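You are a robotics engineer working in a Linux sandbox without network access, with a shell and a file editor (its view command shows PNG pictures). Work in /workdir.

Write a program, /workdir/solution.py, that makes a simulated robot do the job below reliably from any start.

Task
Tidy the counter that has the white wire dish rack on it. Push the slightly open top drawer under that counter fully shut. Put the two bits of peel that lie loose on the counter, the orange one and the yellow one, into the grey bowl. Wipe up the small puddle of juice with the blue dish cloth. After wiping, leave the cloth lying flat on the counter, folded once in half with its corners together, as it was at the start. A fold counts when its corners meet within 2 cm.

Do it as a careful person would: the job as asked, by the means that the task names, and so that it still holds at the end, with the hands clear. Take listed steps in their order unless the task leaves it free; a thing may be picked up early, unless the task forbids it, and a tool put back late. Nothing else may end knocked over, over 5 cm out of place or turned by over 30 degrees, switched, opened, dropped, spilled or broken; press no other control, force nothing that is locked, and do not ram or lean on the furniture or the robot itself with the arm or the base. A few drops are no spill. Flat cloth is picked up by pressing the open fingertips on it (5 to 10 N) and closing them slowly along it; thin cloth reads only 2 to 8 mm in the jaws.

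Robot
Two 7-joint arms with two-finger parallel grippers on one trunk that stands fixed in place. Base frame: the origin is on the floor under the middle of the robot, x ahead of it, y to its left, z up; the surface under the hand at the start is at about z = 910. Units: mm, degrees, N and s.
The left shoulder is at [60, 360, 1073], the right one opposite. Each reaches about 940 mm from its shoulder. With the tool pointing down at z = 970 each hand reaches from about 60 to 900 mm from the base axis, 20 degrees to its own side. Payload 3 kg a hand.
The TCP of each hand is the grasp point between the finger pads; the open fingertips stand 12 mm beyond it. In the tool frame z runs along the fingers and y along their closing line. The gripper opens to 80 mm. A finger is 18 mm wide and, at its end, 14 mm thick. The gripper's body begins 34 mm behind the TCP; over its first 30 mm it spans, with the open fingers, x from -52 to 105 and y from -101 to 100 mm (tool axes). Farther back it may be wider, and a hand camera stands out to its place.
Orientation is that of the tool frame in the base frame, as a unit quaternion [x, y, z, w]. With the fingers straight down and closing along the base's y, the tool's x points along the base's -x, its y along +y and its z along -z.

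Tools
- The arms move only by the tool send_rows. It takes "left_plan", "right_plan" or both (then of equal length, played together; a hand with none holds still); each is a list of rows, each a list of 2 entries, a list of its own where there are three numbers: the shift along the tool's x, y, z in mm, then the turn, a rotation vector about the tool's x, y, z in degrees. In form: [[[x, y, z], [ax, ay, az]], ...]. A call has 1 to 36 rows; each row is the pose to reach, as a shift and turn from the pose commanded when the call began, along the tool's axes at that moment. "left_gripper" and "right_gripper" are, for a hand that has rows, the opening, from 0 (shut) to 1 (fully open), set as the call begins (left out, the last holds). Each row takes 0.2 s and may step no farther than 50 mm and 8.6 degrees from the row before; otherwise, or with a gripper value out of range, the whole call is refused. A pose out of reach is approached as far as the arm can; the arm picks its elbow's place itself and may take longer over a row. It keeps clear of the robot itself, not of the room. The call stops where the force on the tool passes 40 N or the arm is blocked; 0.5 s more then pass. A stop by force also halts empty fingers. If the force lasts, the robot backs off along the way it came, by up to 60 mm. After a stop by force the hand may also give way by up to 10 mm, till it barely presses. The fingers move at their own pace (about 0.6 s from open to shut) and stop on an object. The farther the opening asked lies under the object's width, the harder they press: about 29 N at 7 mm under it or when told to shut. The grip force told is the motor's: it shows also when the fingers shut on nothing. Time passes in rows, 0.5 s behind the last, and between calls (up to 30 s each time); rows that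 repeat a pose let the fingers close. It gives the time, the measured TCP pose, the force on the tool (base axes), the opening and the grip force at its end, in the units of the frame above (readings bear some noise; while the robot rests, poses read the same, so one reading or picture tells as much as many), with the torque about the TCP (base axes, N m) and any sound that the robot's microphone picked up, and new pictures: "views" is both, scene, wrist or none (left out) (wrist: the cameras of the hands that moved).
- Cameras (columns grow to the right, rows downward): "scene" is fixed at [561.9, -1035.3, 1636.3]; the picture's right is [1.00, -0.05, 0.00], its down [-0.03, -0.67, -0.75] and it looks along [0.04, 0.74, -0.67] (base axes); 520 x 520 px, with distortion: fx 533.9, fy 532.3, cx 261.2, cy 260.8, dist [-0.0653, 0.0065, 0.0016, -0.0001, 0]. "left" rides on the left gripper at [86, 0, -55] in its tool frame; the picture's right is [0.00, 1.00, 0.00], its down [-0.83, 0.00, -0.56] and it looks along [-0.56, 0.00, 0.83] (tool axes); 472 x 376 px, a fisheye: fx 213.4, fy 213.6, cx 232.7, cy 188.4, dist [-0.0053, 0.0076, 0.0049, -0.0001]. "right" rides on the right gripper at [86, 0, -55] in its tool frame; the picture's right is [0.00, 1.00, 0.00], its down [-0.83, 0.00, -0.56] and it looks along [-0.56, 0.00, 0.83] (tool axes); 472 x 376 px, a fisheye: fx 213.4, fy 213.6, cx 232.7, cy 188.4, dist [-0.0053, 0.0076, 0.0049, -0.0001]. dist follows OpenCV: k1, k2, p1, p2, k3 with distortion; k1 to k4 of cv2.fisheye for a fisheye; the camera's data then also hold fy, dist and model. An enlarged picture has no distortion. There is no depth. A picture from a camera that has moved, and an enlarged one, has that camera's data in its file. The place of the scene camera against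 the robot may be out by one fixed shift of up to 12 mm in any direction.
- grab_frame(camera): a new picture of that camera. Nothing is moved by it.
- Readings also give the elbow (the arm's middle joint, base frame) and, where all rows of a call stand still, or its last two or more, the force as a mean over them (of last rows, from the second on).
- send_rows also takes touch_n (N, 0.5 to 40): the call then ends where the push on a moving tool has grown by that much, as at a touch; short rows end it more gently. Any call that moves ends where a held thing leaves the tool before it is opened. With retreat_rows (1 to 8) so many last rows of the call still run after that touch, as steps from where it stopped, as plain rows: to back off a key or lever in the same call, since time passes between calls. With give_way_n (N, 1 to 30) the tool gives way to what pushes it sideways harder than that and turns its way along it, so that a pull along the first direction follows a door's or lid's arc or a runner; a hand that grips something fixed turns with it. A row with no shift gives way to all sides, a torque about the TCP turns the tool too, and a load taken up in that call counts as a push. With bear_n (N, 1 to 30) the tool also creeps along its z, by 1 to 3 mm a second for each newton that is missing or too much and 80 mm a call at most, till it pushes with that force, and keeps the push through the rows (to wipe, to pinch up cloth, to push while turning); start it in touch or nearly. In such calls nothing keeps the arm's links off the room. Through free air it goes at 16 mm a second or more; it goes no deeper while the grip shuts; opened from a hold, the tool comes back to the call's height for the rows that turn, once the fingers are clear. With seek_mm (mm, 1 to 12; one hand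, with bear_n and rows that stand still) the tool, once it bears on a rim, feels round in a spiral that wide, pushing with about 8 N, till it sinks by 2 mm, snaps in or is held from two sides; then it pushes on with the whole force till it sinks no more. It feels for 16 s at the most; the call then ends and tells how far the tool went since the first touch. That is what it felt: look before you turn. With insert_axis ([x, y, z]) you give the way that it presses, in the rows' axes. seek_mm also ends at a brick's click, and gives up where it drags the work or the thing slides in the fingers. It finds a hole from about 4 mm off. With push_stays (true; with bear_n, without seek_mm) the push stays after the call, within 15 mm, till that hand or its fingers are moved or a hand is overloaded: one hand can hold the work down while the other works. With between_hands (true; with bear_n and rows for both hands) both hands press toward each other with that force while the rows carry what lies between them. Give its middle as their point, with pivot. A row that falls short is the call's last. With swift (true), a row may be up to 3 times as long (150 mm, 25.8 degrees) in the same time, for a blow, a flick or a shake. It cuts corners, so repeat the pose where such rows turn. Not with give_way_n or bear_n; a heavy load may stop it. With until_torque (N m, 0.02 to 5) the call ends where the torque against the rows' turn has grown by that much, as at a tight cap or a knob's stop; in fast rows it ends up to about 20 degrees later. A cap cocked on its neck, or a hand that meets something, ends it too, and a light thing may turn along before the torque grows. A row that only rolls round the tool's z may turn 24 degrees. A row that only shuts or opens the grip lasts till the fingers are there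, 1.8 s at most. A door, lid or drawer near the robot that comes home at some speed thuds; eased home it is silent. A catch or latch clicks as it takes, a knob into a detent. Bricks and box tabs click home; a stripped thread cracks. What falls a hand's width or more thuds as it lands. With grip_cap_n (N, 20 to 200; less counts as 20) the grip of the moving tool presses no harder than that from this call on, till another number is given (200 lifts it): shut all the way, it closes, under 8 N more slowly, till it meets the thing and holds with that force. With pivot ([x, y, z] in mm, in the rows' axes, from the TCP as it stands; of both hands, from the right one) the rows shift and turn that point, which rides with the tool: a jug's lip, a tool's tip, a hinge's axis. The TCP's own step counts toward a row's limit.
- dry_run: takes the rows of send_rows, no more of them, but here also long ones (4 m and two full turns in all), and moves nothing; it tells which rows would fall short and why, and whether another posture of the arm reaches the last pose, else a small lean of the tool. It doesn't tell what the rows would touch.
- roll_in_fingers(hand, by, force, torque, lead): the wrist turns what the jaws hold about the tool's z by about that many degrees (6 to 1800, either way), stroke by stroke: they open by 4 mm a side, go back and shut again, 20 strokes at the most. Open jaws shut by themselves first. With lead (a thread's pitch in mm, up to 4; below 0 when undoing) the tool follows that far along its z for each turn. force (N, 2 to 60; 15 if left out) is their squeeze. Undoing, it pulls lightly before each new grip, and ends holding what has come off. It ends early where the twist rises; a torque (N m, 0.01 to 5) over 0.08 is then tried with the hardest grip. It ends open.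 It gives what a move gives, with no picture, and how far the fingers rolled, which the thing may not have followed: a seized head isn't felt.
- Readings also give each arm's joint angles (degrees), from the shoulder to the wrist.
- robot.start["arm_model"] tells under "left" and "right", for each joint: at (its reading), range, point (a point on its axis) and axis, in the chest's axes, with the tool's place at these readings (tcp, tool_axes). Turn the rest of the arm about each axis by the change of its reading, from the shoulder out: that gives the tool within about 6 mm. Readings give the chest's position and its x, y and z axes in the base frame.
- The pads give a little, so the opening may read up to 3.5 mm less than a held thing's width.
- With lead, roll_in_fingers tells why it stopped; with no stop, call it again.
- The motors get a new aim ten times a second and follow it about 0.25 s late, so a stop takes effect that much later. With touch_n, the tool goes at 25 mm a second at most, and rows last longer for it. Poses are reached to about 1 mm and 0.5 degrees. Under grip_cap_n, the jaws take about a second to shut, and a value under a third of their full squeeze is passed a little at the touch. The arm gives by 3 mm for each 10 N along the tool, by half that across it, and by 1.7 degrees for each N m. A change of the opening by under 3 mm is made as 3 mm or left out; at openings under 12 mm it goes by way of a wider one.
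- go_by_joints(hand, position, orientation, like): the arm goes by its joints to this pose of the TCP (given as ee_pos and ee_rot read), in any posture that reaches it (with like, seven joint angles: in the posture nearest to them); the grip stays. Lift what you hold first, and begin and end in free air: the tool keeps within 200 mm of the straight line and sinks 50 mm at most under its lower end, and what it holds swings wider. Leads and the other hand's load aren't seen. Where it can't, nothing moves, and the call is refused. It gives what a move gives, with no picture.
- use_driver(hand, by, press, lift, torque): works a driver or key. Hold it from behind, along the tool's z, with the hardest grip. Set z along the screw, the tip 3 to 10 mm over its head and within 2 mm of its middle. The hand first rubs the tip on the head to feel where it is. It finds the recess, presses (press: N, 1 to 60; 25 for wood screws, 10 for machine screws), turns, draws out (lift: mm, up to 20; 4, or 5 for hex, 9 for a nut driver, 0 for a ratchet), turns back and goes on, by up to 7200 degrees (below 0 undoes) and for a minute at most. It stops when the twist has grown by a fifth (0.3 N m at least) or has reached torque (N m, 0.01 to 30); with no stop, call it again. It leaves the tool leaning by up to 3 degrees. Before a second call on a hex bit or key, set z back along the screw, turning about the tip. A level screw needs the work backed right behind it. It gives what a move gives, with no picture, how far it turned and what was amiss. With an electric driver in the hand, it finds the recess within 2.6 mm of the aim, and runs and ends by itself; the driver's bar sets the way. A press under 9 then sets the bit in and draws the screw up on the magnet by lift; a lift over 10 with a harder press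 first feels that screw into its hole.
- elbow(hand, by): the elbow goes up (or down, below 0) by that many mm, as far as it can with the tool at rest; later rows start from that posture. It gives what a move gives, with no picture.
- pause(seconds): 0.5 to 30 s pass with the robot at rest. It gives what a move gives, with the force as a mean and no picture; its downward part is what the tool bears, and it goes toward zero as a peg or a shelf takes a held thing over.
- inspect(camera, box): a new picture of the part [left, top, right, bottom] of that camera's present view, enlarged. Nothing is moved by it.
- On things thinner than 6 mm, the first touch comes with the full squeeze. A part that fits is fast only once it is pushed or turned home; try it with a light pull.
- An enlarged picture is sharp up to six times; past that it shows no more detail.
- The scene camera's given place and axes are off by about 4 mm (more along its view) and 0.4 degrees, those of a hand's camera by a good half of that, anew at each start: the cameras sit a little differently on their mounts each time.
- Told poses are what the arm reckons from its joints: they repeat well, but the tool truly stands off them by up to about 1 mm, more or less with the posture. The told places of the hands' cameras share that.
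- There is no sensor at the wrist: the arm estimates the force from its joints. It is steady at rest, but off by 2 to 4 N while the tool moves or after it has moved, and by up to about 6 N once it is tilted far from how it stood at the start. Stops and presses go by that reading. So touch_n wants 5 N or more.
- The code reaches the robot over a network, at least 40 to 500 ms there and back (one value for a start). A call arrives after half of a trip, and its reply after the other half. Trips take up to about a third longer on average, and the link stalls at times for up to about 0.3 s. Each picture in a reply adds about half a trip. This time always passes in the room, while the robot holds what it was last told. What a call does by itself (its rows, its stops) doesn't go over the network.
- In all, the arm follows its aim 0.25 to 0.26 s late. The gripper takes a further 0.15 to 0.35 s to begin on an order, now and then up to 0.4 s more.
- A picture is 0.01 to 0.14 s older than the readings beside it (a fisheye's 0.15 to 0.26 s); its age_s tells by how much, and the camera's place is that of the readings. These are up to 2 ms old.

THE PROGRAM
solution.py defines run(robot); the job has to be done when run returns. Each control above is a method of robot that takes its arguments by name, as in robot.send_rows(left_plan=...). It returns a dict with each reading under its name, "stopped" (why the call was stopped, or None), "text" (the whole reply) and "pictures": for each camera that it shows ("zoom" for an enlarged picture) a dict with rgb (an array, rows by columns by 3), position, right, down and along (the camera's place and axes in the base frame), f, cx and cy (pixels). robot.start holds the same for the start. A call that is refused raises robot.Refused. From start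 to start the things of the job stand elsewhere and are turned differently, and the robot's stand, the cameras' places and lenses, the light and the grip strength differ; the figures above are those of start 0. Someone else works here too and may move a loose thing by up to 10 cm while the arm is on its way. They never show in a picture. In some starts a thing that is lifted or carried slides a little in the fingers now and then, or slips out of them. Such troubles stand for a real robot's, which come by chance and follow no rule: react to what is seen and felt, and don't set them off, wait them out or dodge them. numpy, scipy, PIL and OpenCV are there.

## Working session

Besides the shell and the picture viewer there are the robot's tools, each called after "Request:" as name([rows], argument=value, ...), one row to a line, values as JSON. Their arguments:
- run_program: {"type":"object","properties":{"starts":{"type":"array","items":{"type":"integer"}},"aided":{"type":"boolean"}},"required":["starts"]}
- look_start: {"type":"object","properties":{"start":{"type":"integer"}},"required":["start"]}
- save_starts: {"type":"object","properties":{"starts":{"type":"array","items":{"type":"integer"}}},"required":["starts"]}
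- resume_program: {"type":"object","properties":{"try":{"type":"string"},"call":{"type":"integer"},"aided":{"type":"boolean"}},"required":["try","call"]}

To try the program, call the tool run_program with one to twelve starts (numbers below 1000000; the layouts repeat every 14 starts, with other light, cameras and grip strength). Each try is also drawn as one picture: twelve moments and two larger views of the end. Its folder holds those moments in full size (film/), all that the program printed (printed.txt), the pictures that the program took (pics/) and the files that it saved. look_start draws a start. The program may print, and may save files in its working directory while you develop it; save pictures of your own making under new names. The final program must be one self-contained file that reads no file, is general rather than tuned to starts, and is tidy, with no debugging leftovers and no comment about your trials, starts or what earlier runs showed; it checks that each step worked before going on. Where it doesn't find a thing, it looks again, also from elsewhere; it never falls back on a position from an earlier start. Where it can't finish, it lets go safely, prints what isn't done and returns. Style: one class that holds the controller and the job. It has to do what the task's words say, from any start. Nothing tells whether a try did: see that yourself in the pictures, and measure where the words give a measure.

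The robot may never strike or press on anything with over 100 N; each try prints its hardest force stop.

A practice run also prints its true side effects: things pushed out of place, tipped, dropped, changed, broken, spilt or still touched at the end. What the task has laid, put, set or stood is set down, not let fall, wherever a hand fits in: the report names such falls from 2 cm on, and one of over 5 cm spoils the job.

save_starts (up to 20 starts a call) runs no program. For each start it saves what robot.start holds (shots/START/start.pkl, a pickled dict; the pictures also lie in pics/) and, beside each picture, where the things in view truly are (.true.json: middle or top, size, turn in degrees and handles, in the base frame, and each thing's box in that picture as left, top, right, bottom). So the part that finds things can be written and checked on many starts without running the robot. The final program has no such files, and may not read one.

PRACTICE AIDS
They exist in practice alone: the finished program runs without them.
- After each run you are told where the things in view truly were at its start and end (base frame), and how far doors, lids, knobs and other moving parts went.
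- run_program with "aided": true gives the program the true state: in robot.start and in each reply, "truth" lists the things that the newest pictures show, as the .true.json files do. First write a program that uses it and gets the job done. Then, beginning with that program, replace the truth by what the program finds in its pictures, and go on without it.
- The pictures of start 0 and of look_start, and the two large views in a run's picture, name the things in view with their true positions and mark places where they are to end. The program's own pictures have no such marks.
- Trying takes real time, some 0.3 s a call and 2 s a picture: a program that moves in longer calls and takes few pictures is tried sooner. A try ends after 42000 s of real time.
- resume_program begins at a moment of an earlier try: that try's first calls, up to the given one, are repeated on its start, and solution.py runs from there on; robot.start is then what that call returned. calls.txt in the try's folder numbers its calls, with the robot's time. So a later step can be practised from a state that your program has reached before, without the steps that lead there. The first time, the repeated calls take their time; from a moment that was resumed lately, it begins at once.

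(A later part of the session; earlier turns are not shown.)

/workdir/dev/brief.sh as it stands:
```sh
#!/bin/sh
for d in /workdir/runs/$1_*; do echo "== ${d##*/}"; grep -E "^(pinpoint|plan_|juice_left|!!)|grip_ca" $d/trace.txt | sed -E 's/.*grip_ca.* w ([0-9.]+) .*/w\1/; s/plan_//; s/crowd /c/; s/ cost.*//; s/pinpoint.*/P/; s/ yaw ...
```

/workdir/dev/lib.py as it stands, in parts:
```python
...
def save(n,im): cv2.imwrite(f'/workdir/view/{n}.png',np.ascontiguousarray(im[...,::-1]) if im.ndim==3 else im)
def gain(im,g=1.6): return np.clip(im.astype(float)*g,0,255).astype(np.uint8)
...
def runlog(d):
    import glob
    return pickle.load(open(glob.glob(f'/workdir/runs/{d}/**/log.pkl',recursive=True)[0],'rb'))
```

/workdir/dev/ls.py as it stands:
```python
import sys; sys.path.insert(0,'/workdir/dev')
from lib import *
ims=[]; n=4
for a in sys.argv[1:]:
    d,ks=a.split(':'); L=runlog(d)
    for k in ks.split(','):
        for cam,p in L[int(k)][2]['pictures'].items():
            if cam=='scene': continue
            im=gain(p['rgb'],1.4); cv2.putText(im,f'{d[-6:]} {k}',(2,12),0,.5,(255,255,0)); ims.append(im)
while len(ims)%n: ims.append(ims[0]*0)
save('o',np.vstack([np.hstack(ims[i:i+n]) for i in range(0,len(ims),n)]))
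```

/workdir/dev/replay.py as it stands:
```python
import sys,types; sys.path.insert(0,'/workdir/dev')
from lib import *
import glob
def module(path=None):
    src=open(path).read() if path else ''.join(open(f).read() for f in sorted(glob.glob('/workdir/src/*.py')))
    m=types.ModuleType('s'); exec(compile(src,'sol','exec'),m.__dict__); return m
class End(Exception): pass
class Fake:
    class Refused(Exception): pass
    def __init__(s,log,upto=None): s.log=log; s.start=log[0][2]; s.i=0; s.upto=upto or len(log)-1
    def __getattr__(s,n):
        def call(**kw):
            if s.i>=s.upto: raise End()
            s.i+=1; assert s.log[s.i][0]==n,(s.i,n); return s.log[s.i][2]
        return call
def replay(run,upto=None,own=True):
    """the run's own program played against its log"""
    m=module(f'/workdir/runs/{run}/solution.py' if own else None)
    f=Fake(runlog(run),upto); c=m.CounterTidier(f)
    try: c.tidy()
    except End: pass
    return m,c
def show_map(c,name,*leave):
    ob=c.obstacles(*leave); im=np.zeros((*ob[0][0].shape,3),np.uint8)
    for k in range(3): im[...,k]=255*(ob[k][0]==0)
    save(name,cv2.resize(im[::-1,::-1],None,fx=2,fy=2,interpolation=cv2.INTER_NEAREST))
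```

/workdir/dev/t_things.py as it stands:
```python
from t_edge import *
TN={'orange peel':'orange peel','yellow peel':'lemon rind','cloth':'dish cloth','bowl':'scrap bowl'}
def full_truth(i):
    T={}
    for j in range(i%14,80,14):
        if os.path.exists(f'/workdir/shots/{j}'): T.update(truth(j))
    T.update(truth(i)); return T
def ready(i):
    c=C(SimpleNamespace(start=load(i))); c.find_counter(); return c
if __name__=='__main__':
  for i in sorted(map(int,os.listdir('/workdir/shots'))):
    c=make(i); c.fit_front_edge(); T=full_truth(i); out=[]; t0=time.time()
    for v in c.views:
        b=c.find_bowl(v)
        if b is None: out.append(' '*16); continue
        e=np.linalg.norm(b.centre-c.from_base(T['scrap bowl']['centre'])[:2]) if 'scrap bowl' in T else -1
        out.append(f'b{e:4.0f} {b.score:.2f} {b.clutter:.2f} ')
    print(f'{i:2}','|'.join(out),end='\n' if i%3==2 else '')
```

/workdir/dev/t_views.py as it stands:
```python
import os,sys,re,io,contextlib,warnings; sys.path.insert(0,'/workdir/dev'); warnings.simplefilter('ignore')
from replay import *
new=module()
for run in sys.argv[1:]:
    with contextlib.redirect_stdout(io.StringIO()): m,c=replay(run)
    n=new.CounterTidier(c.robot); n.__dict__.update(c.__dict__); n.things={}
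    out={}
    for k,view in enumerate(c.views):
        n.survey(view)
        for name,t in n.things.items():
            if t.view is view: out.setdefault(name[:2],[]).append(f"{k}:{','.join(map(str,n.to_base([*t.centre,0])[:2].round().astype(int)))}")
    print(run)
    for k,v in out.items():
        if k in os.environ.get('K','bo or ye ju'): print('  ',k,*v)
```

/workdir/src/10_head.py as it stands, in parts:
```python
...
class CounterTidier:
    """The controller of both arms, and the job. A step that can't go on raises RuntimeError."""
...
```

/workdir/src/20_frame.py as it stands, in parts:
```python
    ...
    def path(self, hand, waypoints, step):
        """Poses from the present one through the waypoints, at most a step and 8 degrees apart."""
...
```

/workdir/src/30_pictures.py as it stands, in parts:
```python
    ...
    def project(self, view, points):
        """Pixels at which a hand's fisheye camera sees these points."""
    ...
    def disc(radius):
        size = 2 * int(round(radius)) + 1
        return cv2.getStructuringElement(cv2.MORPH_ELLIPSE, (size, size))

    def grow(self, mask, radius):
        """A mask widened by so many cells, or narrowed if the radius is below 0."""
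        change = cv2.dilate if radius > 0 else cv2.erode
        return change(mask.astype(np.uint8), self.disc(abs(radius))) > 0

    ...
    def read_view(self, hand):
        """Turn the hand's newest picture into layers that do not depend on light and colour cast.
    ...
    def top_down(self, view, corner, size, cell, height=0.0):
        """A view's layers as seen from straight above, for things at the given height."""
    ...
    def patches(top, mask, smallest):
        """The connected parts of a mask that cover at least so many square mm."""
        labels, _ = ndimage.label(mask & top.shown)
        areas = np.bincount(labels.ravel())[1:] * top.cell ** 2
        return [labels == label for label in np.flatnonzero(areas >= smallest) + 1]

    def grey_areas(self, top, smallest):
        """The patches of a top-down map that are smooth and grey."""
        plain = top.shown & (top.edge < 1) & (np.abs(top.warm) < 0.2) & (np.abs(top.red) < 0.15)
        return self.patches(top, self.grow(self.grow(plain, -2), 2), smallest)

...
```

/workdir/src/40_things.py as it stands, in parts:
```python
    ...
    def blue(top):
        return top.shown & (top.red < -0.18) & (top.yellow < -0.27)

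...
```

```bash
cd /workdir && tail -n 30 runs/013_start149/trace.txt | cut -c1-220; K="cl" python3 dev/t_views.py 013_start149; dev/brief.sh 013; cat dev/lib.py; cat /tmp/f.py
```

```text
pinpoint [645.9 -56.2] angle 93
plan_grasp yaw 4 tilt 0 crowd 0.00 cost 0.00 at [646, -56]
  [30] 99.7 {'right_p': 11, 'views': 'wrist', 'right_g': 0.77} [645.4, -55.9, 965.8] F [0, -1, 0] w 61.5 0.1 q [3, 28, 28, 99, -15, 57, 33] 
survey {'yellow': ([645, -57], 792.72), 'juice': ([727, -50], 2583.0)}
  [31] 103.3 {'right_p': 15, 'touch_n': 5.5} [646.5, -56.4, 927.4] F [0, -2, 2] w 61.5 0.3 q [3, 32, 28, 100, -18, 53, 35] stopped in row 13 (right hand): the force on the tool changed by as mu
touch_counter top 915.4
  [32] 105.3 {'right_p': 7, 'grip_ca': 20, 'right_g': 0.0} [645.9, -55.3, 927.5] F [0, -1, 0] w 41.1 20.7 q [3, 31, 28, 101, -18, 52, 35] 
pick_up ok
bowl_contents (795, {'orange peel': 717.75, 'yellow peel': 0.0})
plan_release yaw -78 tilt 0 crowd 0.00 cost 0.45 at [806, -458]
  [33] 111.7 {'right_p': 28, 'views': 'wrist'} [806.2, -458.2, 983.9] F [0, -1, 1] w 41.0 20.1 q [-12, 43, 7, 68, -5, 70, 74] 
survey {'bowl': ([809, -477], 0.0)}
  [34] 114.9 {'right_p': 11, 'touch_n': 5.5} [806.2, -460.2, 952.0] F [0, -1, 2] w 41.0 20.1 q [-12, 45, 7, 69, -5, 66, 73] 
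  [35] 116.7 {'right_p': 4, 'right_g': 0.62} [806.2, -460.2, 951.8] F [0, -1, 2] w 49.9 0.0 q [-12, 45, 7, 70, -5, 66, 73] 
  [36] 118.0 {'right_p': 3} [806.2, -460.2, 997.2] F [0, 0, -1] w 49.9 0.2 q [-12, 43, 7, 66, -5, 71, 73] 
lay_in_bowl ok
  [37] 121.5 {'right_p': 14, 'views': 'wrist', 'right_g': 1.0} [773.6, -476.7, 1075.1] F [0, 0, 0] w 80.0 0.0 q [-22, 34, 19, 70, -11, 77, 1] 
survey {'bowl': ([807, -475], 1.0)}
bowl_contents (1175, {'orange peel': 814.5, 'yellow peel': 661.5})
  [38] 125.1 {'right_p': 12, 'views': 'wrist', 'right_g': 1.0} [726.4, -49.3, 1074.8] F [0, -1, 1] w 80.0 0.0 q [8, 40, 28, 64, -17, 80, 20] 
survey {'juice': ([734, -49], 2889.0)}
  [39] 130.4 {'right_p': 21, 'views': 'wrist', 'right_g': 1.0} [620.8, -836.3, 1075.1] F [1, 0, 0] w 80.0 0.0 q [-43, 37, 4, 65, -2, 79, -19] 
survey {}
  [40] 133.1 {'right_p': 8, 'views': 'wrist', 'right_g': 1.0} [679.7, -596.4, 1075.0] F [1, 0, 0] w 80.0 0.1 q [-32, 21, 13, 90, -5, 70, -7] 
survey {'bowl': ([809, -479], 1.0)}
  [41] 136.0 {'right_p': 9, 'views': 'wrist', 'right_g': 1.0} [678.5, -311.5, 1075.1] F [0, 0, 0] w 80.0 0.0 q [-15, 13, 22, 102, -5, 66, 6] 
survey {'juice': ([733, -55], 2718.0), 'bowl': ([811, -467], 1.0)}
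  [42] 139.0 {'right_p': 9, 'views': 'wrist', 'right_g': 1.0} [679.7, -26.2, 1076.2] F [0, 0, 1] w 80.0 0.1 q [6, 32, 30, 77, -16, 75, 23] 
survey {'juice': ([732, -49], 2853.0)}
  [43] 142.9 {'right_p': 11, 'right_g': 1.0} [400.9, -451.8, 1173.5] F [0, 0, 0] w 80.0 0.1 q [-22, -38, 5, 138, 4, 79, -4] 
013_start149
== 013_start140
P;grasp -73/0;w40.3;release -48/0;P;grasp 79/0;w41.3;release 72/0;wipe -1/0;0.023;wipe -2/0;0.003;
== 013_start141
P;grasp -49/0;w41.3;release -31/0;P;grasp -58/0;w41.3;release -91/0;wipe -1/0;0.020;wipe -1/0;0.002;
== 013_start142
P;grasp -18/0;w41.2;release -17/0;P;grasp 69/0;w1.5;!! pick_up the fingers missed the yellow peel;P;grasp 93/0 c0.49;w39.4;release 73/0;wipe -2/0;0.023;wipe -2/0;-0.002;
== 013_start143
P;grasp -12/15;w41.2;release -9/0;P;grasp -49/0;w41.2;release -108/0;wipe -1/0;0.026;wipe -1/0;-0.005;
== 013_start145
P;grasp 84/0;w40.7;release 103/0;P;grasp -31/0;w41.3;release -56/0;wipe -1/0;0.021;wipe -1/0;0.004;
== 013_start146
P;grasp 40/0;w41.1;release -117/0;P;grasp -63/0;w23.8;release -67/0;wipe -2/0;0.027;wipe -2/0;0.002;
== 013_start148
P;grasp 64/0;w41.0;release 31/0;P;grasp 35/15;w39.8;release 71/0;wipe -2/0;0.032;wipe -2/0;0.001;
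== 013_start149
P;grasp 10/0;w41.2;release 12/0;P;grasp 4/0;w41.1;release -78/0;
== 013_start150
P;grasp 29/0;w40.8;release 36/0;P;grasp -74/0;w25.0;release -74/0;!! lay_in_bowl the right hand was stopped: stopped in row 7 (right hand): the held thing left the tool; the commanded pose is now the measured one;P;grasp -46/15 c0.03;w40.8;release -74/0;wipe -1/0;0.025;wipe -2/0;0.003;
== 013_start151
P;grasp 24/15 c0.17;w40.6;release 22/0;P;grasp 92/0;w41.2;release 52/0;wipe -1/0;0.019;wipe -2/0;-0.002;
import pickle,json,numpy as np,cv2
def load(i): return pickle.load(open(f'/workdir/shots/{i}/start.pkl','rb'))
def truth(i):
    th={}
    for c in ['scene','left','right']:
        for t in json.load(open(f'/workdir/shots/{i}/pics/000_{c}.true.json'))['things']:
            th[t['name']+(' top' if 'top' in t else '')]=t
    return th
def project(p,P):
    P=np.asarray(P,float); d=P-np.asarray(p['position'])
    x=d@np.asarray(p['right']); y=d@np.asarray(p['down']); z=d@np.asarray(p['along'])
    m=p.get('model'); k=p.get('dist')
    if m=='fisheye':
        r=np.hypot(x,y)+1e-9; t=np.arctan2(r,z)
        td=t*(1+k[0]*t**2+k[1]*t**4+k[2]*t**6+k[3]*t**8)
        u,v=x/r*td,y/r*td
    else:
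        z=np.maximum(z,1e-6); u,v=x/z,y/z
        if k is not None:
            r2=u*u+v*v; g=1+k[0]*r2+k[1]*r2**2+k[4]*r2**3
            u,v=u*g+2*k[2]*u*v+k[3]*(r2+2*u*u), v*g+k[2]*(r2+2*v*v)+2*k[3]*u*v
    return np.stack([p['f']*u+p['cx'],p.get('fy',p['f'])*v+p['cy']],-1)
def ray(p,uv):
    uv=np.asarray(uv,float).reshape(-1,1,2)
    K=np.array([[p['f'],0,p['cx']],[0,p.get('fy',p['f']),p['cy']],[0,0,1]])
    if p.get('model')=='fisheye':
        n=cv2.fisheye.undistortPoints(uv,K,np.asarray(p['dist'],float)).reshape(-1,2)
    else:
        n=cv2.undistortPoints(uv,K,np.asarray(p.get('dist',np.zeros(5)),float)).reshape(-1,2)
    d=n[:,:1]*np.asarray(p['right'])+n[:,1:]*np.asarray(p['down'])+np.asarray(p['along'])
    return d/np.linalg.norm(d,axis=1,keepdims=True)
def onz(p,uv,z):
    d=ray(p,uv); o=np.asarray(p['position']); return o+d*((z-o[2])/d[:,2:])
def tri(obs):
    A=np.zeros((3,3));b=np.zeros(3)
    for o,d in obs:
        M=np.eye(3)-np.outer(d,d);A+=M;b+=M@o
    return np.linalg.solve(A,b)
def ortho(p,x0,x1,y0,y1,z=915,res=1.0):
    X,Y=np.meshgrid(np.arange(x0,x1,res),np.arange(y0,y1,res),indexing='ij')
    uv=project(p,np.stack([X,Y,np.full_like(X,z,dtype=float)],-1)).astype(np.float32)
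    return cv2.remap(p['rgb'],uv[...,0],uv[...,1],cv2.INTER_CUBIC)
def loadpic(f):
    f=f[:-4] if f.endswith('.png') else f
    p=json.load(open(f+'.json')); p['rgb']=cv2.imread(f+'.png')[...,::-1].copy()
    for k in('position','right','down','along','dist'):
        if k in p: p[k]=np.array(p[k],float)
    return p
def save(n,im): cv2.imwrite(f'/workdir/view/{n}.png',np.ascontiguousarray(im[...,::-1]) if im.ndim==3 else im)
def gain(im,g=1.6): return np.clip(im.astype(float)*g,0,255).astype(np.uint8)
def chroma(o,g=6,s=2):
    f=cv2.GaussianBlur(o.astype(np.float32),(0,0),s)+2
    l=np.log(f); a=l[...,0]-l[...,2]; a-=np.median(a)
    return cv2.applyColorMap(np.clip(128+a*128*g,0,255).astype(np.uint8),cv2.COLORMAP_JET)[...,::-1]
def to0(i):
    """camera pictures of start i expressed in start 0's frame"""
    s=load(i); t=truth(i)['sink counter top']; a=np.radians(-90-t['yaw'])
    R=np.array([[np.cos(a),-np.sin(a),0],[np.sin(a),np.cos(a),0],[0,0,1]])
    out={}
    for c,p in s['pictures'].items():
        p=dict(p); p['position']=R@(p['position']-np.array(t['top']))+np.array([895,-165,915.])
        for k in('right','down','along'): p[k]=R@p[k]
        out[c]=p
    return out
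def plane(p,o,u,v,nu,nv,res=1.):
    A,Bv=np.meshgrid(np.arange(0,nu,res),np.arange(0,nv,res))
    uv=project(p,np.array(o,float)+A[...,None]*np.array(u,float)+Bv[...,None]*np.array(v,float)).astype(np.float32)
    return cv2.remap(p['rgb'],uv[...,0],uv[...,1],cv2.INTER_CUBIC)
def runlog(d):
    import glob
    return pickle.load(open(glob.glob(f'/workdir/runs/{d}/**/log.pkl',recursive=True)[0],'rb'))
import sys; sys.path.insert(0,'/workdir/dev')
from t_things import *
for i in sorted(map(int,os.listdir('/workdir/shots'))):
    c=ready(i); T=full_truth(i); o=''
    for n in('orange peel','yellow peel','bowl'):
        t=c.things.get(n)
        o+=' --' if t is None else f"{np.linalg.norm(t.centre-c.from_base(T[TN[n]]['centre'])[:2]):3.0f}" if TN[n] in T else '  ?'
    print(f"{i:2}:{o} {'j' if 'juice' in c.things else '-'}{'c' if 'cloth' in c.things else '-'}",end=' |\n' if i%7==6 else ' | ')
```

View /workdir/runs/013_start149/film.png

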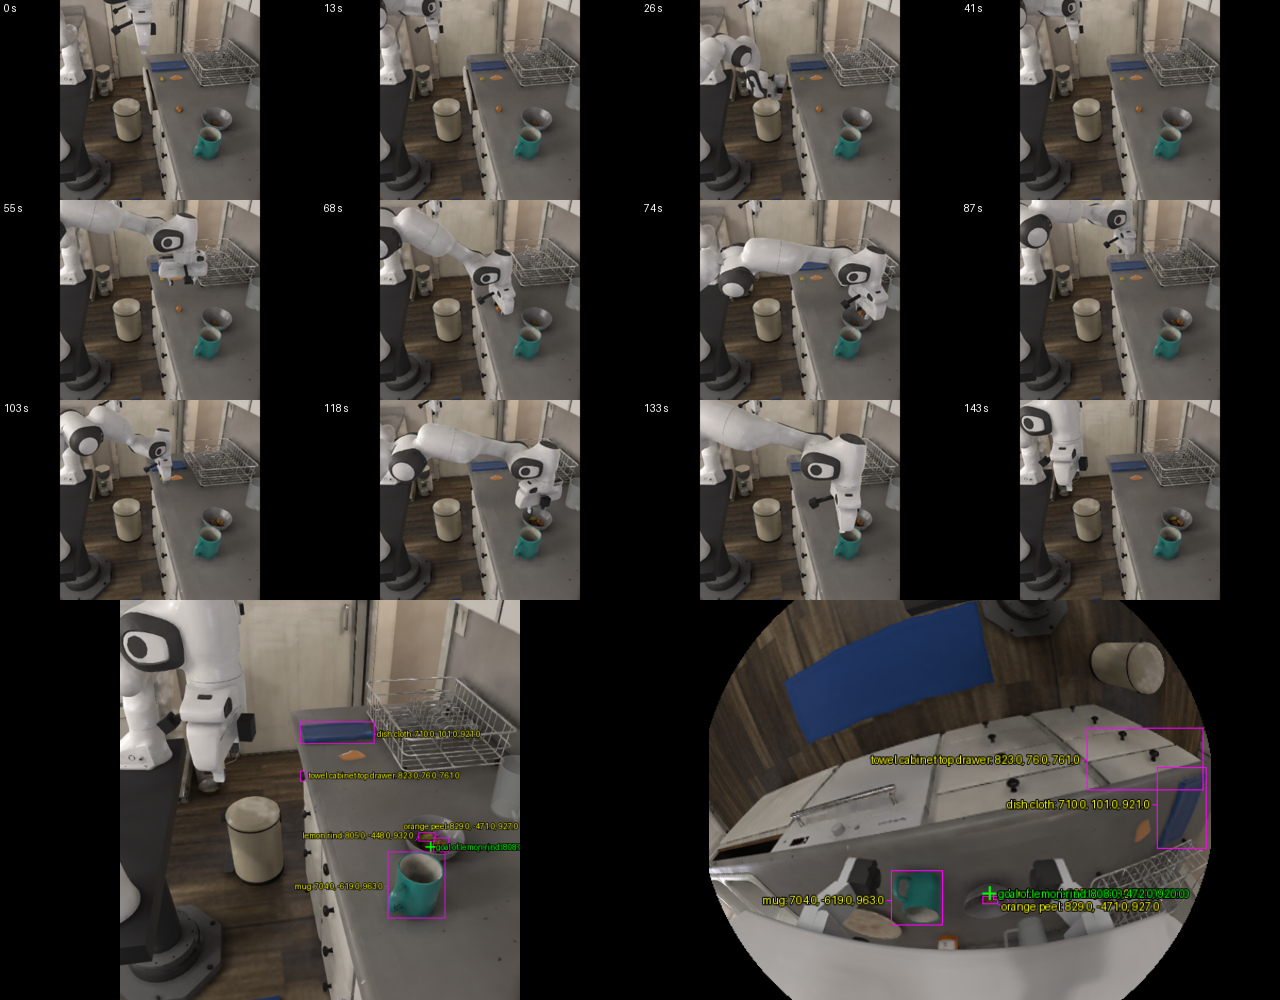

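```bash
cd /workdir && cat > dev/t_cloth.py <<'EOF'
import os,sys,re,io,contextlib,warnings; sys.path.insert(0,'/workdir/dev'); warnings.simplefilter('ignore')
from replay import *
new=module()
run=sys.argv[1]
with contextlib.redirect_stdout(io.StringIO()): m,c=replay(run)
n=new.CounterTidier(c.robot); n.__dict__.update(c.__dict__); n.things={}
ims=[]
for k,view in enumerate(c.views):
    top=n.top_down(view,new.MAP_CORNER,new.MAP_SIZE,new.MAP_CELL)
    bare=sum(n.grey_areas(top,12000),np.zeros_like(top.shown))
    whole=n.grow(top.shown,-1)
    for p in n.patches(top,n.blue(top),2000):
        ring=n.grow(p,7)&~n.grow(p,3)&top.shown
        u=top.places[p].mean(0)
        if u[0]>0: print(k,'area',p.sum()*9,'at',u.round(),'whole',whole[p].all(),'bare %.2f'%((ring&bare).sum()/ring.sum()),'red %.2f yel %.2f'%(np.median(top.red[p]),np.median(top.yellow[p])))
    if str(k) in sys.argv[2:]:
        px=n.project(view,np.dstack([top.places,np.zeros(top.shown.shape)])).astype(np.float32)
        im=gain(cv2.remap(view.pic['rgb'],px,None,cv2.INTER_LINEAR),1.4)*top.shown[...,None]
        ma=np.dstack([bare*255,top.shown*80,n.blue(top)*255]).astype(np.uint8)
        ims.append(np.hstack([im[::-1,::-1],ma[::-1,::-1]]))
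if ims: save('o',np.vstack(ims))
EOF
python3 dev/t_cloth.py 013_start149 0 1 15 19
```

```text
0 area 24669 at [129.  96.] whole False bare 0.71 red -0.40 yel -0.51
1 area 24498 at [134. 101.] whole True bare 0.18 red -0.29 yel -0.43
3 area 4779 at [187.  63.] whole False bare 0.01 red -0.28 yel -0.43
4 area 7452 at [130.  66.] whole True bare 0.00 red -0.29 yel -0.43
10 area 21483 at [121.  97.] whole False bare 0.57 red -0.40 yel -0.50
11 area 23481 at [125. 104.] whole False bare 0.27 red -0.34 yel -0.47
12 area 23373 at [138.  95.] whole False bare 0.48 red -0.51 yel -0.55
13 area 12915 at [ 83. 104.] whole False bare 0.28 red -0.21 yel -0.36
16 area 25965 at [133. 104.] whole False bare 0.55 red -0.46 yel -0.53
19 area 14202 at [175.  92.] whole False bare 0.01 red -0.21 yel -0.36
20 area 24534 at [130. 101.] whole False bare 0.58 red -0.44 yel -0.52
```

View /workdir/view/o.png

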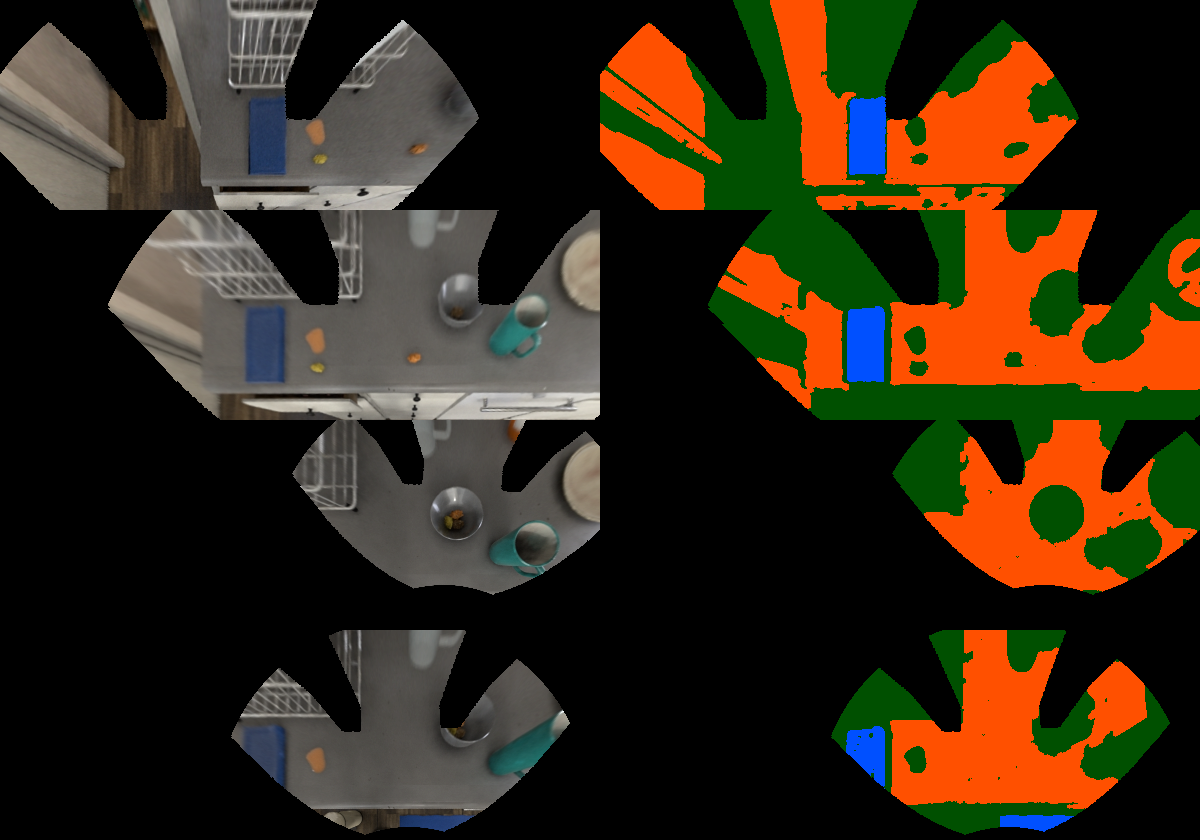

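```bash
cd /workdir && cat dev/ed.py dev/debug_tail.py; head -n 22 runs/013_start140/trace.txt | cut -c1-200; head -n 22 runs/013_start150/trace.txt | cut -c1-200
```

```text
def sub(f,a,b):
    f='/workdir/src/'+f; s=open(f).read(); assert s.count(a)==1,(f,a,s.count(a)); open(f,'w').write(s.replace(a,b))
def method(f,name,text):
    """replace a whole method"""
    import re
    f='/workdir/src/'+f; s=open(f).read()
    m=re.search(r'(    @staticmethod\n)?    def '+name+r'\(.*?(?=\n\n    (?:def |@|# --)|\n\n\ndef |\n?\Z)',s,re.S); assert m,name
    open(f,'w').write(s[:m.start()]+text.strip('\n')+s[m.end():])


import pickle as _pk, time as _tm, traceback as _tb
_T = []
def _log(*a): _T.append(' '.join(map(str, a)))
class _Spy:
    def __init__(s, r): s.r = r; s.start = r.start; s.Refused = r.Refused; s.log = [('start', {}, r.start)]
    def __getattr__(s, n):
        def call(**kw):
            o = getattr(s.r, n)(**kw); s.log.append((n, kw, o))
            h = kw.get('hand') or ('left' if 'left_plan' in kw else 'right')
            k = {a[:7]: (len(b) if a.endswith('plan') else round(float(b), 2) if isinstance(b, float) else b) for a, b in kw.items() if a not in ('position', 'orientation', 'like', 'hand')}
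            f = lambda v: [round(x) for x in v]
            hd = [l for l in o['text'].split('\n') if 'heard' in l]
            if hd or o['stopped'] and not kw.get('touch_n'): print(len(s.log)-1, (o['stopped'] or '')[:70], *hd)
            _log(f"  [{len(s.log)-1}] {o['t']:.1f}", k, o[h + '_ee_pos'], 'F', f(o[h + '_force']), 'w', o[h + '_grip_width'], o[h + '_grasp_force'], 'q', f(o[h + '_joint angles']), (o['stopped'] or '')[:70], *hd)
            return o
        return call
def _wrap(name, show):
    f = getattr(CounterTidier, name)
    def g(self, *a, **k):
        try: o = f(self, *a, **k)
        except RuntimeError as e:
            print('!!', name, e); _log('!!', name, e); raise
        t = show(self, a, o)
        if t: _log(name, t)
        return o
    setattr(CounterTidier, name, g)
_xy = lambda s, c: s.to_base([*c[:2], 0])[:2].round().astype(int).tolist()
_ch = lambda s, a, o: f"yaw {s.yaw_of(o.rot):.0f} tilt {np.degrees(np.arcsin(o.rot.apply([-1,0,0])[2])):.0f} crowd {o.crowding:.2f} cost {o.cost:.2f} at {_xy(s, o.points[0])}"
_wrap('survey', lambda s, a, o: str({n[:6]: (_xy(s, t.centre), round(float(getattr(t, 'clear', 0) or getattr(t, 'area', 0)), 2), *(t.size.round().tolist() if n == 'cloth' else [])) for n, t in s.things.items() if t.view is a[0]}))
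_wrap('locate_knobs', lambda s, a, o: str([s.to_base(p).round().tolist() for p in o]))
_wrap('find_open_drawer', lambda s, a, o: str(o))
for _n in ('plan_grasp', 'plan_release', 'plan_wipe'): _wrap(_n, _ch)
_wrap('bowl_contents', lambda s, a, o: str((len(o[0]), {k: float(v) for k, v in o[1].items()})))
_wrap('juice_left', lambda s, a, o: f'{o:.3f}')
_wrap('lies_there', lambda s, a, o: str(o))
_wrap('touch_counter', lambda s, a, o: f'top {s.origin[2]:.1f}')
_wrap('pinpoint', lambda s, a, o: f'{s.to_base([*o.centre,0])[:2].round(1)} angle {o.angle:.0f}')
for _n in ('pick_up', 'lay_in_bowl'): _wrap(_n, lambda s, a, o: 'ok')
def run(robot):
    spy = _Spy(robot)
    try: CounterTidier(spy).tidy()
    except Exception: _tb.print_exc(); print(_tb.format_exc())
    open('trace.txt', 'w').write('\n'.join(_T) + '\n')
    _pk.dump(spy.log, open('log.pkl', 'wb'))
survey {'cloth': ([713, 148], 24646.76, 223.0, 109.0), 'yellow': ([629, -126], 842.4), 'orange': ([683, -200], 1068.2), 'juice': ([731, -3], 2970.0)}
survey {'cloth': ([714, 154], 25285.41, 222.0, 112.0), 'yellow': ([629, -122], 773.33), 'orange': ([683, -196], 938.43), 'juice': ([732, 3], 2925.0), 'bowl': ([659, -350], 1.0)}
  [1] 2.9 {'right_p': 7, 'right_g': 1.0} [397.7, -450.3, 1170.3] F [1, 0, 2] w 79.9 0.1 q [0, -39, -12, 140, -8, 79, 7] 
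  [2] 5.7 {'left_pl': 10, 'views': 'wrist'} [386.1, 99.4, 1069.7] F [0, 0, 2] w 79.9 0.1 q [18, -24, 19, 142, 8, 61, 32] 
  [3] 8.2 {'left_pl': 7, 'views': 'wrist'} [385.3, -101.4, 1069.8] F [-2, 0, 0] w 79.9 0.0 q [23, 4, 32, 115, -2, 62, 56] 
locate_knobs [[598.0, 123.0, 425.0], [596.0, -313.0, 430.0], [599.0, -314.0, 615.0], [601.0, -315.0, 777.0], [600.0, 290.0, 827.0]]
  [4] 10.6 {'left_pl': 7, 'views': 'wrist'} [385.7, 98.8, 1070.3] F [-1, 0, 1] w 79.9 0.1 q [18, -24, 20, 142, 9, 61, 32] 
  [5] 12.9 {'left_pl': 6, 'views': 'wrist'} [387.9, 297.8, 1069.5] F [-1, -1, 1] w 79.9 0.0 q [9, -39, 2, 155, 1, 64, 9] 
locate_knobs [[600.0, 126.0, 421.0], [604.0, -318.0, 414.0], [603.0, -317.0, 607.0], [605.0, -321.0, 770.0]]
  [6] 14.9 {'left_pl': 4, 'left_gr': 1.0} [397.4, 451.0, 1170.5] F [0, -1, -1] w 79.9 0.0 q [-3, -39, -9, 140, -6, 79, 6] 
  [7] 17.0 {'right_p': 6, 'views': 'wrist'} [385.3, -301.5, 1069.7] F [0, 0, 0] w 79.9 0.1 q [12, -40, -2, 155, -1, 64, 12] 
  [8] 19.4 {'right_p': 7, 'views': 'wrist'} [385.8, -100.9, 1070.5] F [2, 0, 0] w 79.9 0.0 q [21, -24, 16, 142, 7, 61, 33] 
locate_knobs [[592.0, -310.0, 428.0], [594.0, 127.0, 429.0], [595.0, -311.0, 616.0], [595.0, 125.0, 621.0], [535.0, 121.0, 787.0], [596.0, -312.0, 779.0], [627.0, 327.0, 807.0]]
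find_open_drawer (array([ -41.5630183 ,  122.62379491, -123.25970549]), np.float64(59.74155153887281))
  [9] 22.1 {'right_p': 8, 'right_g': 0.0} [386.6, 180.6, 1100.4] F [2, -1, 0] w 0.0 25.9 q [32, 16, 31, 96, -9, 70, 65] 
  [10] 28.0 {} [386.5, 180.7, 1099.6] F [-1, -4, 2] w 0.0 25.9 q [45, 11, 30, 118, -91, 72, -145] 
  [11] 30.9 {'right_p': 10} [486.6, 180.8, 759.8] F [-1, -3, 1] w 0.0 25.9 q [52, 56, 14, 98, -114, 73, -120] 
  [12] 36.3 {'right_p': 23, 'touch_n': 16} [574.5, 180.5, 758.0] F [-4, -5, 3] w 0.0 25.5 q [47, 61, 11, 87, -118, 66, -125] 
  [13] 43.1 {'right_p': 36, 'touch_n': 16} [603.2, 180.2, 758.4] F [-1, -3, 3] w 0.0 25.6 q [46, 63, 10, 82, -118, 62, -126] stopped in row 30 (right hand): the force on the tool changed by as mu hear
  [14] 46.5 {'right_p': 13} [388.0, 182.8, 1100.6] F [1, -3, 1] w 0.0 25.5 q [52, 11, 23, 117, -90, 71, -146] 
  [15] 52.5 {} [386.3, 181.0, 1099.9] F [0, -1, 0] w 0.0 25.7 q [34, 15, 28, 96, -7, 70, 64] 
  [16] 54.1 {'right_p': 4, 'views': 'wrist'} [386.3, 81.6, 1069.9] F [1, 0, 0] w 0.0 25.8 q [28, 0, 25, 118, 0, 62, 54] 
survey {'bowl': ([829, -420], 1.0), 'cloth': ([714, 98], 24803.7, 225.0, 109.0), 'orange': ([638, -231], 965.02), 'juice': ([732, -54], 2799.0), 'yellow': ([769, -295], 852.0)}
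survey {'bowl': ([823, -412], 1.0), 'cloth': ([710, 94], 24176.6, 217.0, 110.0), 'orange': ([635, -230], 860.35), 'juice': ([728, -53], 2826.0), 'yellow': ([765, -293], 929.87)}
  [1] 2.9 {'left_pl': 7, 'left_gr': 1.0} [397.7, 450.6, 1170.6] F [-1, 1, -1] w 80.1 0.0 q [-4, -39, -9, 140, -6, 79, 6] 
  [2] 5.3 {'right_p': 9, 'views': 'wrist'} [392.8, -100.3, 1069.9] F [0, -1, 0] w 80.1 0.1 q [16, -23, 20, 141, 9, 61, 31] 
  [3] 7.3 {'right_p': 7, 'views': 'wrist'} [392.3, 100.1, 1070.4] F [1, 1, 0] w 80.1 0.1 q [21, 4, 34, 114, -3, 62, 56] 
locate_knobs [[601.0, 70.0, 414.0], [599.0, -370.0, 419.0], [599.0, -367.0, 610.0], [599.0, -365.0, 775.0]]
  [4] 10.5 {'right_p': 12, 'right_g': 1.0} [398.8, -451.0, 1167.6] F [0, 0, -1] w 80.1 0.0 q [-2, -39, -10, 140, -6, 78, 6] 
  [5] 12.3 {'left_pl': 6, 'views': 'wrist'} [393.1, 300.1, 1070.1] F [1, -1, -1] w 80.1 0.1 q [8, -38, 2, 154, 2, 64, 9] 
  [6] 14.3 {'left_pl': 7, 'views': 'wrist'} [392.6, 100.1, 1070.6] F [0, 1, 1] w 80.1 0.1 q [16, -23, 20, 141, 9, 61, 31] 
locate_knobs [[600.0, 72.0, 424.0], [599.0, -363.0, 617.0], [600.0, -364.0, 779.0]]
  [7] 16.6 {'left_pl': 8, 'left_gr': 1.0} [397.9, 450.3, 1169.3] F [2, 1, 0] w 80.1 0.1 q [-3, -39, -10, 140, -6, 78, 5] 
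  [8] 18.5 {'right_p': 6, 'views': 'wrist'} [393.4, -299.7, 1070.3] F [1, 1, 0] w 80.1 0.0 q [9, -38, 1, 154, 1, 64, 10] 
  [9] 20.4 {'right_p': 6, 'views': 'wrist'} [393.7, -99.8, 1069.9] F [0, 0, 0] w 80.1 0.1 q [18, -23, 19, 141, 8, 61, 31] 
locate_knobs [[595.0, -366.0, 427.0], [595.0, 69.0, 422.0], [597.0, -365.0, 613.0], [596.0, 70.0, 612.0], [538.0, 72.0, 773.0], [597.0, -364.0, 776.0]]
find_open_drawer (array([ -45.28221257,   71.83495576, -136.56383619]), np.float64(58.194544279921324))
  [10] 22.2 {'right_p': 6, 'right_g': 0.0} [392.8, 131.2, 1099.5] F [0, -1, 0] w 0.0 19.7 q [24, 8, 33, 105, -5, 68, 59] 
  [11] 27.7 {} [393.2, 132.3, 1100.1] F [1, -3, -3] w 0.0 19.8 q [37, 3, 35, 127, -91, 68, -143] 
  [12] 30.3 {'right_p': 10} [486.3, 131.6, 745.3] F [1, -3, -3] w 0.0 20.0 q [42, 55, 21, 107, -122, 78, -116] 
  [13] 35.5 {'right_p': 23, 'touch_n': 16} [574.6, 131.8, 745.4] F [-2, -3, -1] w 0.0 19.2 q [38, 59, 18, 96, -126, 70, -121] 
  [14] 41.7 {'right_p': 36, 'touch_n': 16} [602.3, 131.1, 745.4] F [1, -3, -4] w 0.0 19.5 q [38, 61, 16, 92, -127, 67, -123] stopped in row 28 (right hand): the force on the tool changed by as mu hear
  [15] 44.9 {'right_p': 13} [394.8, 131.1, 1101.1] F [2, -2, -3] w 0.0 20.2 q [38, 3, 33, 127, -91, 66, -143] 
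  [16] 50.4 {} [393.1, 131.7, 1100.4] F [0, 1, 0] w 0.0 19.8 q [26, 8, 31, 106, -4, 68, 59] 
```

```bash
cd /workdir && python3 dev/ls.py 013_start140:2,3,7,8 013_start150:2,3,8,9; cat dev/t_drawer.py
```

```text
from t_things import *
for i in (0,1,2,6,7,11):
    c=ready(i); T=full_truth(i); k=c.from_base(T['towel cabinet top drawer']['handles'][0])
    t0=time.time(); P=c.plan_push(k,60); print(i,k.round(),len(P),'%.1fs'%(time.time()-t0),c.span.round())
    for p in P[:4]:
        q=p.like; qs=[]
        for w in p.way: q,m=c.posture(p.hand,w,p.rot,q); qs.append(q)
        el=[c.from_base(c.arm(p.hand,q)[2][3]+[0,0,1073]).round().tolist() for q in (qs[0],qs[-1])]
        print('   ',p.hand,round(p.margin),(p.way[0][1]-k[1]).round(),p.rot.apply([1,0,0]).round(),p.like.round(),qs[-1].round(),el)
```

View /workdir/view/o.png

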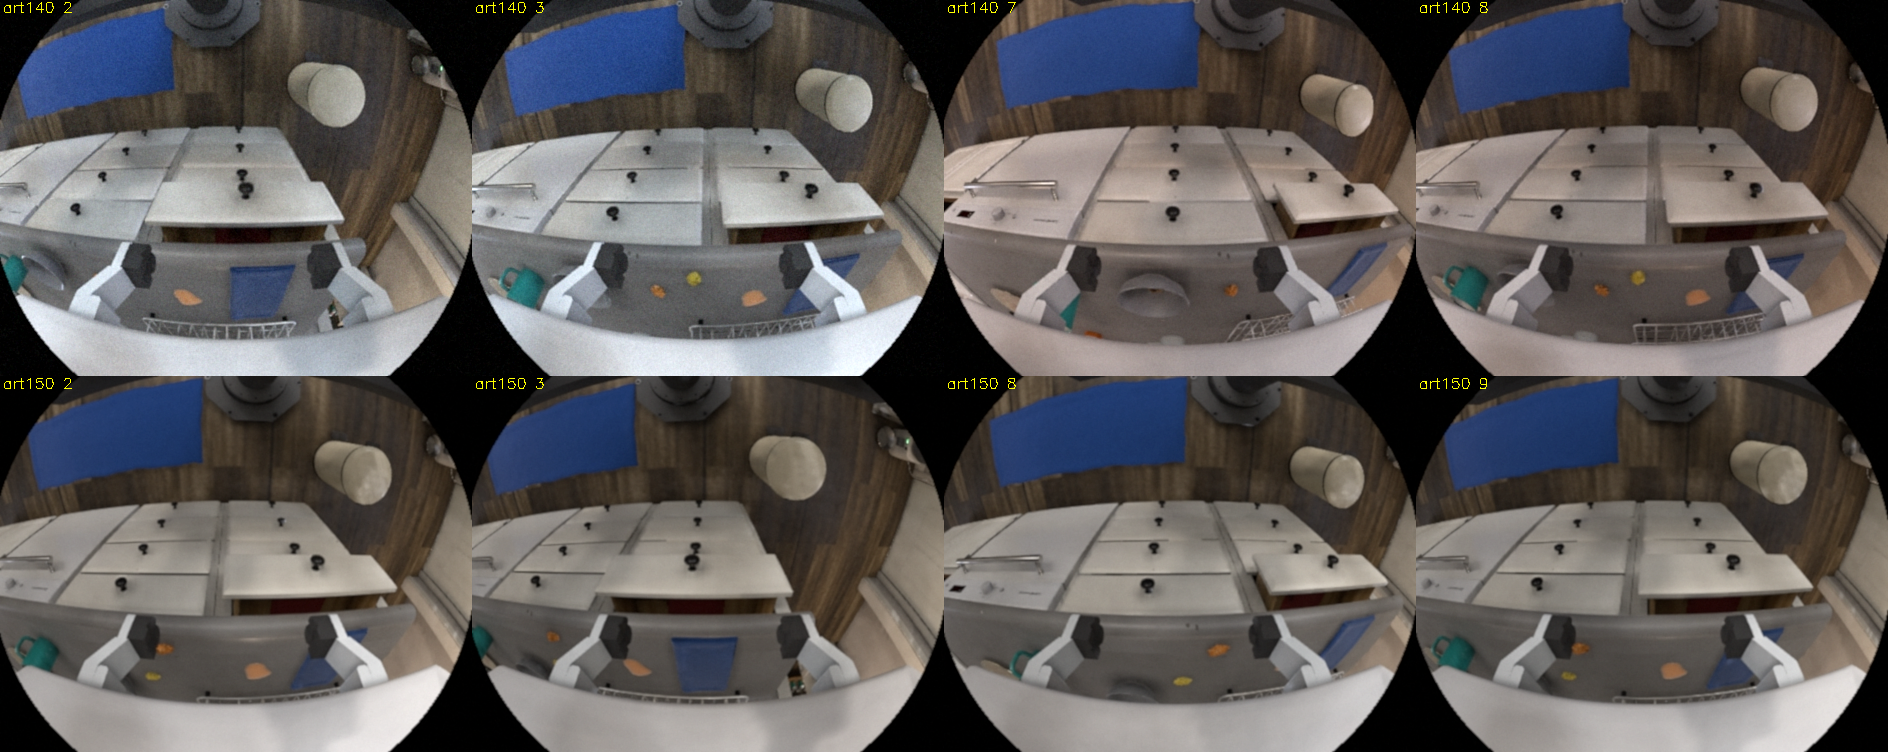

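```bash
cd /workdir && cat > /tmp/k.py <<'EOF'
import sys; sys.path.insert(0,'/workdir/dev')
from replay import *
new=module(); ims=[]
for run,k in (('013_start140',2),('013_start140',4),('013_start150',3),('013_start150',6)):
    L=runlog(run); f=Fake(L); c=new.CounterTidier(f); c.state=L[k][2]
    hand=[h for h in c.state['pictures']][0]; v=c.read_view(hand)
    light=v.layers[...,2]
    ground = cv2.morphologyEx(light, cv2.MORPH_CLOSE, c.disc(10))
    bright = np.percentile(light[v.shown > 0], 70)
    dark = (ground - light > 0.75) & (ground > bright - 0.1) & (v.shown > 0)
    op=c.grow(c.grow(dark,-2),2)
    sl=np.s_[130:220,190:280]
    ims.append(np.vstack([gain(v.pic['rgb'],1.4)[sl],np.dstack([dark*255,op*255,op*0])[sl].astype(np.uint8)]))
save('o',cv2.resize(np.hstack(ims),None,fx=3,fy=3,interpolation=cv2.INTER_NEAREST))
EOF
python3 /tmp/k.py
```

```text
(no output)
```

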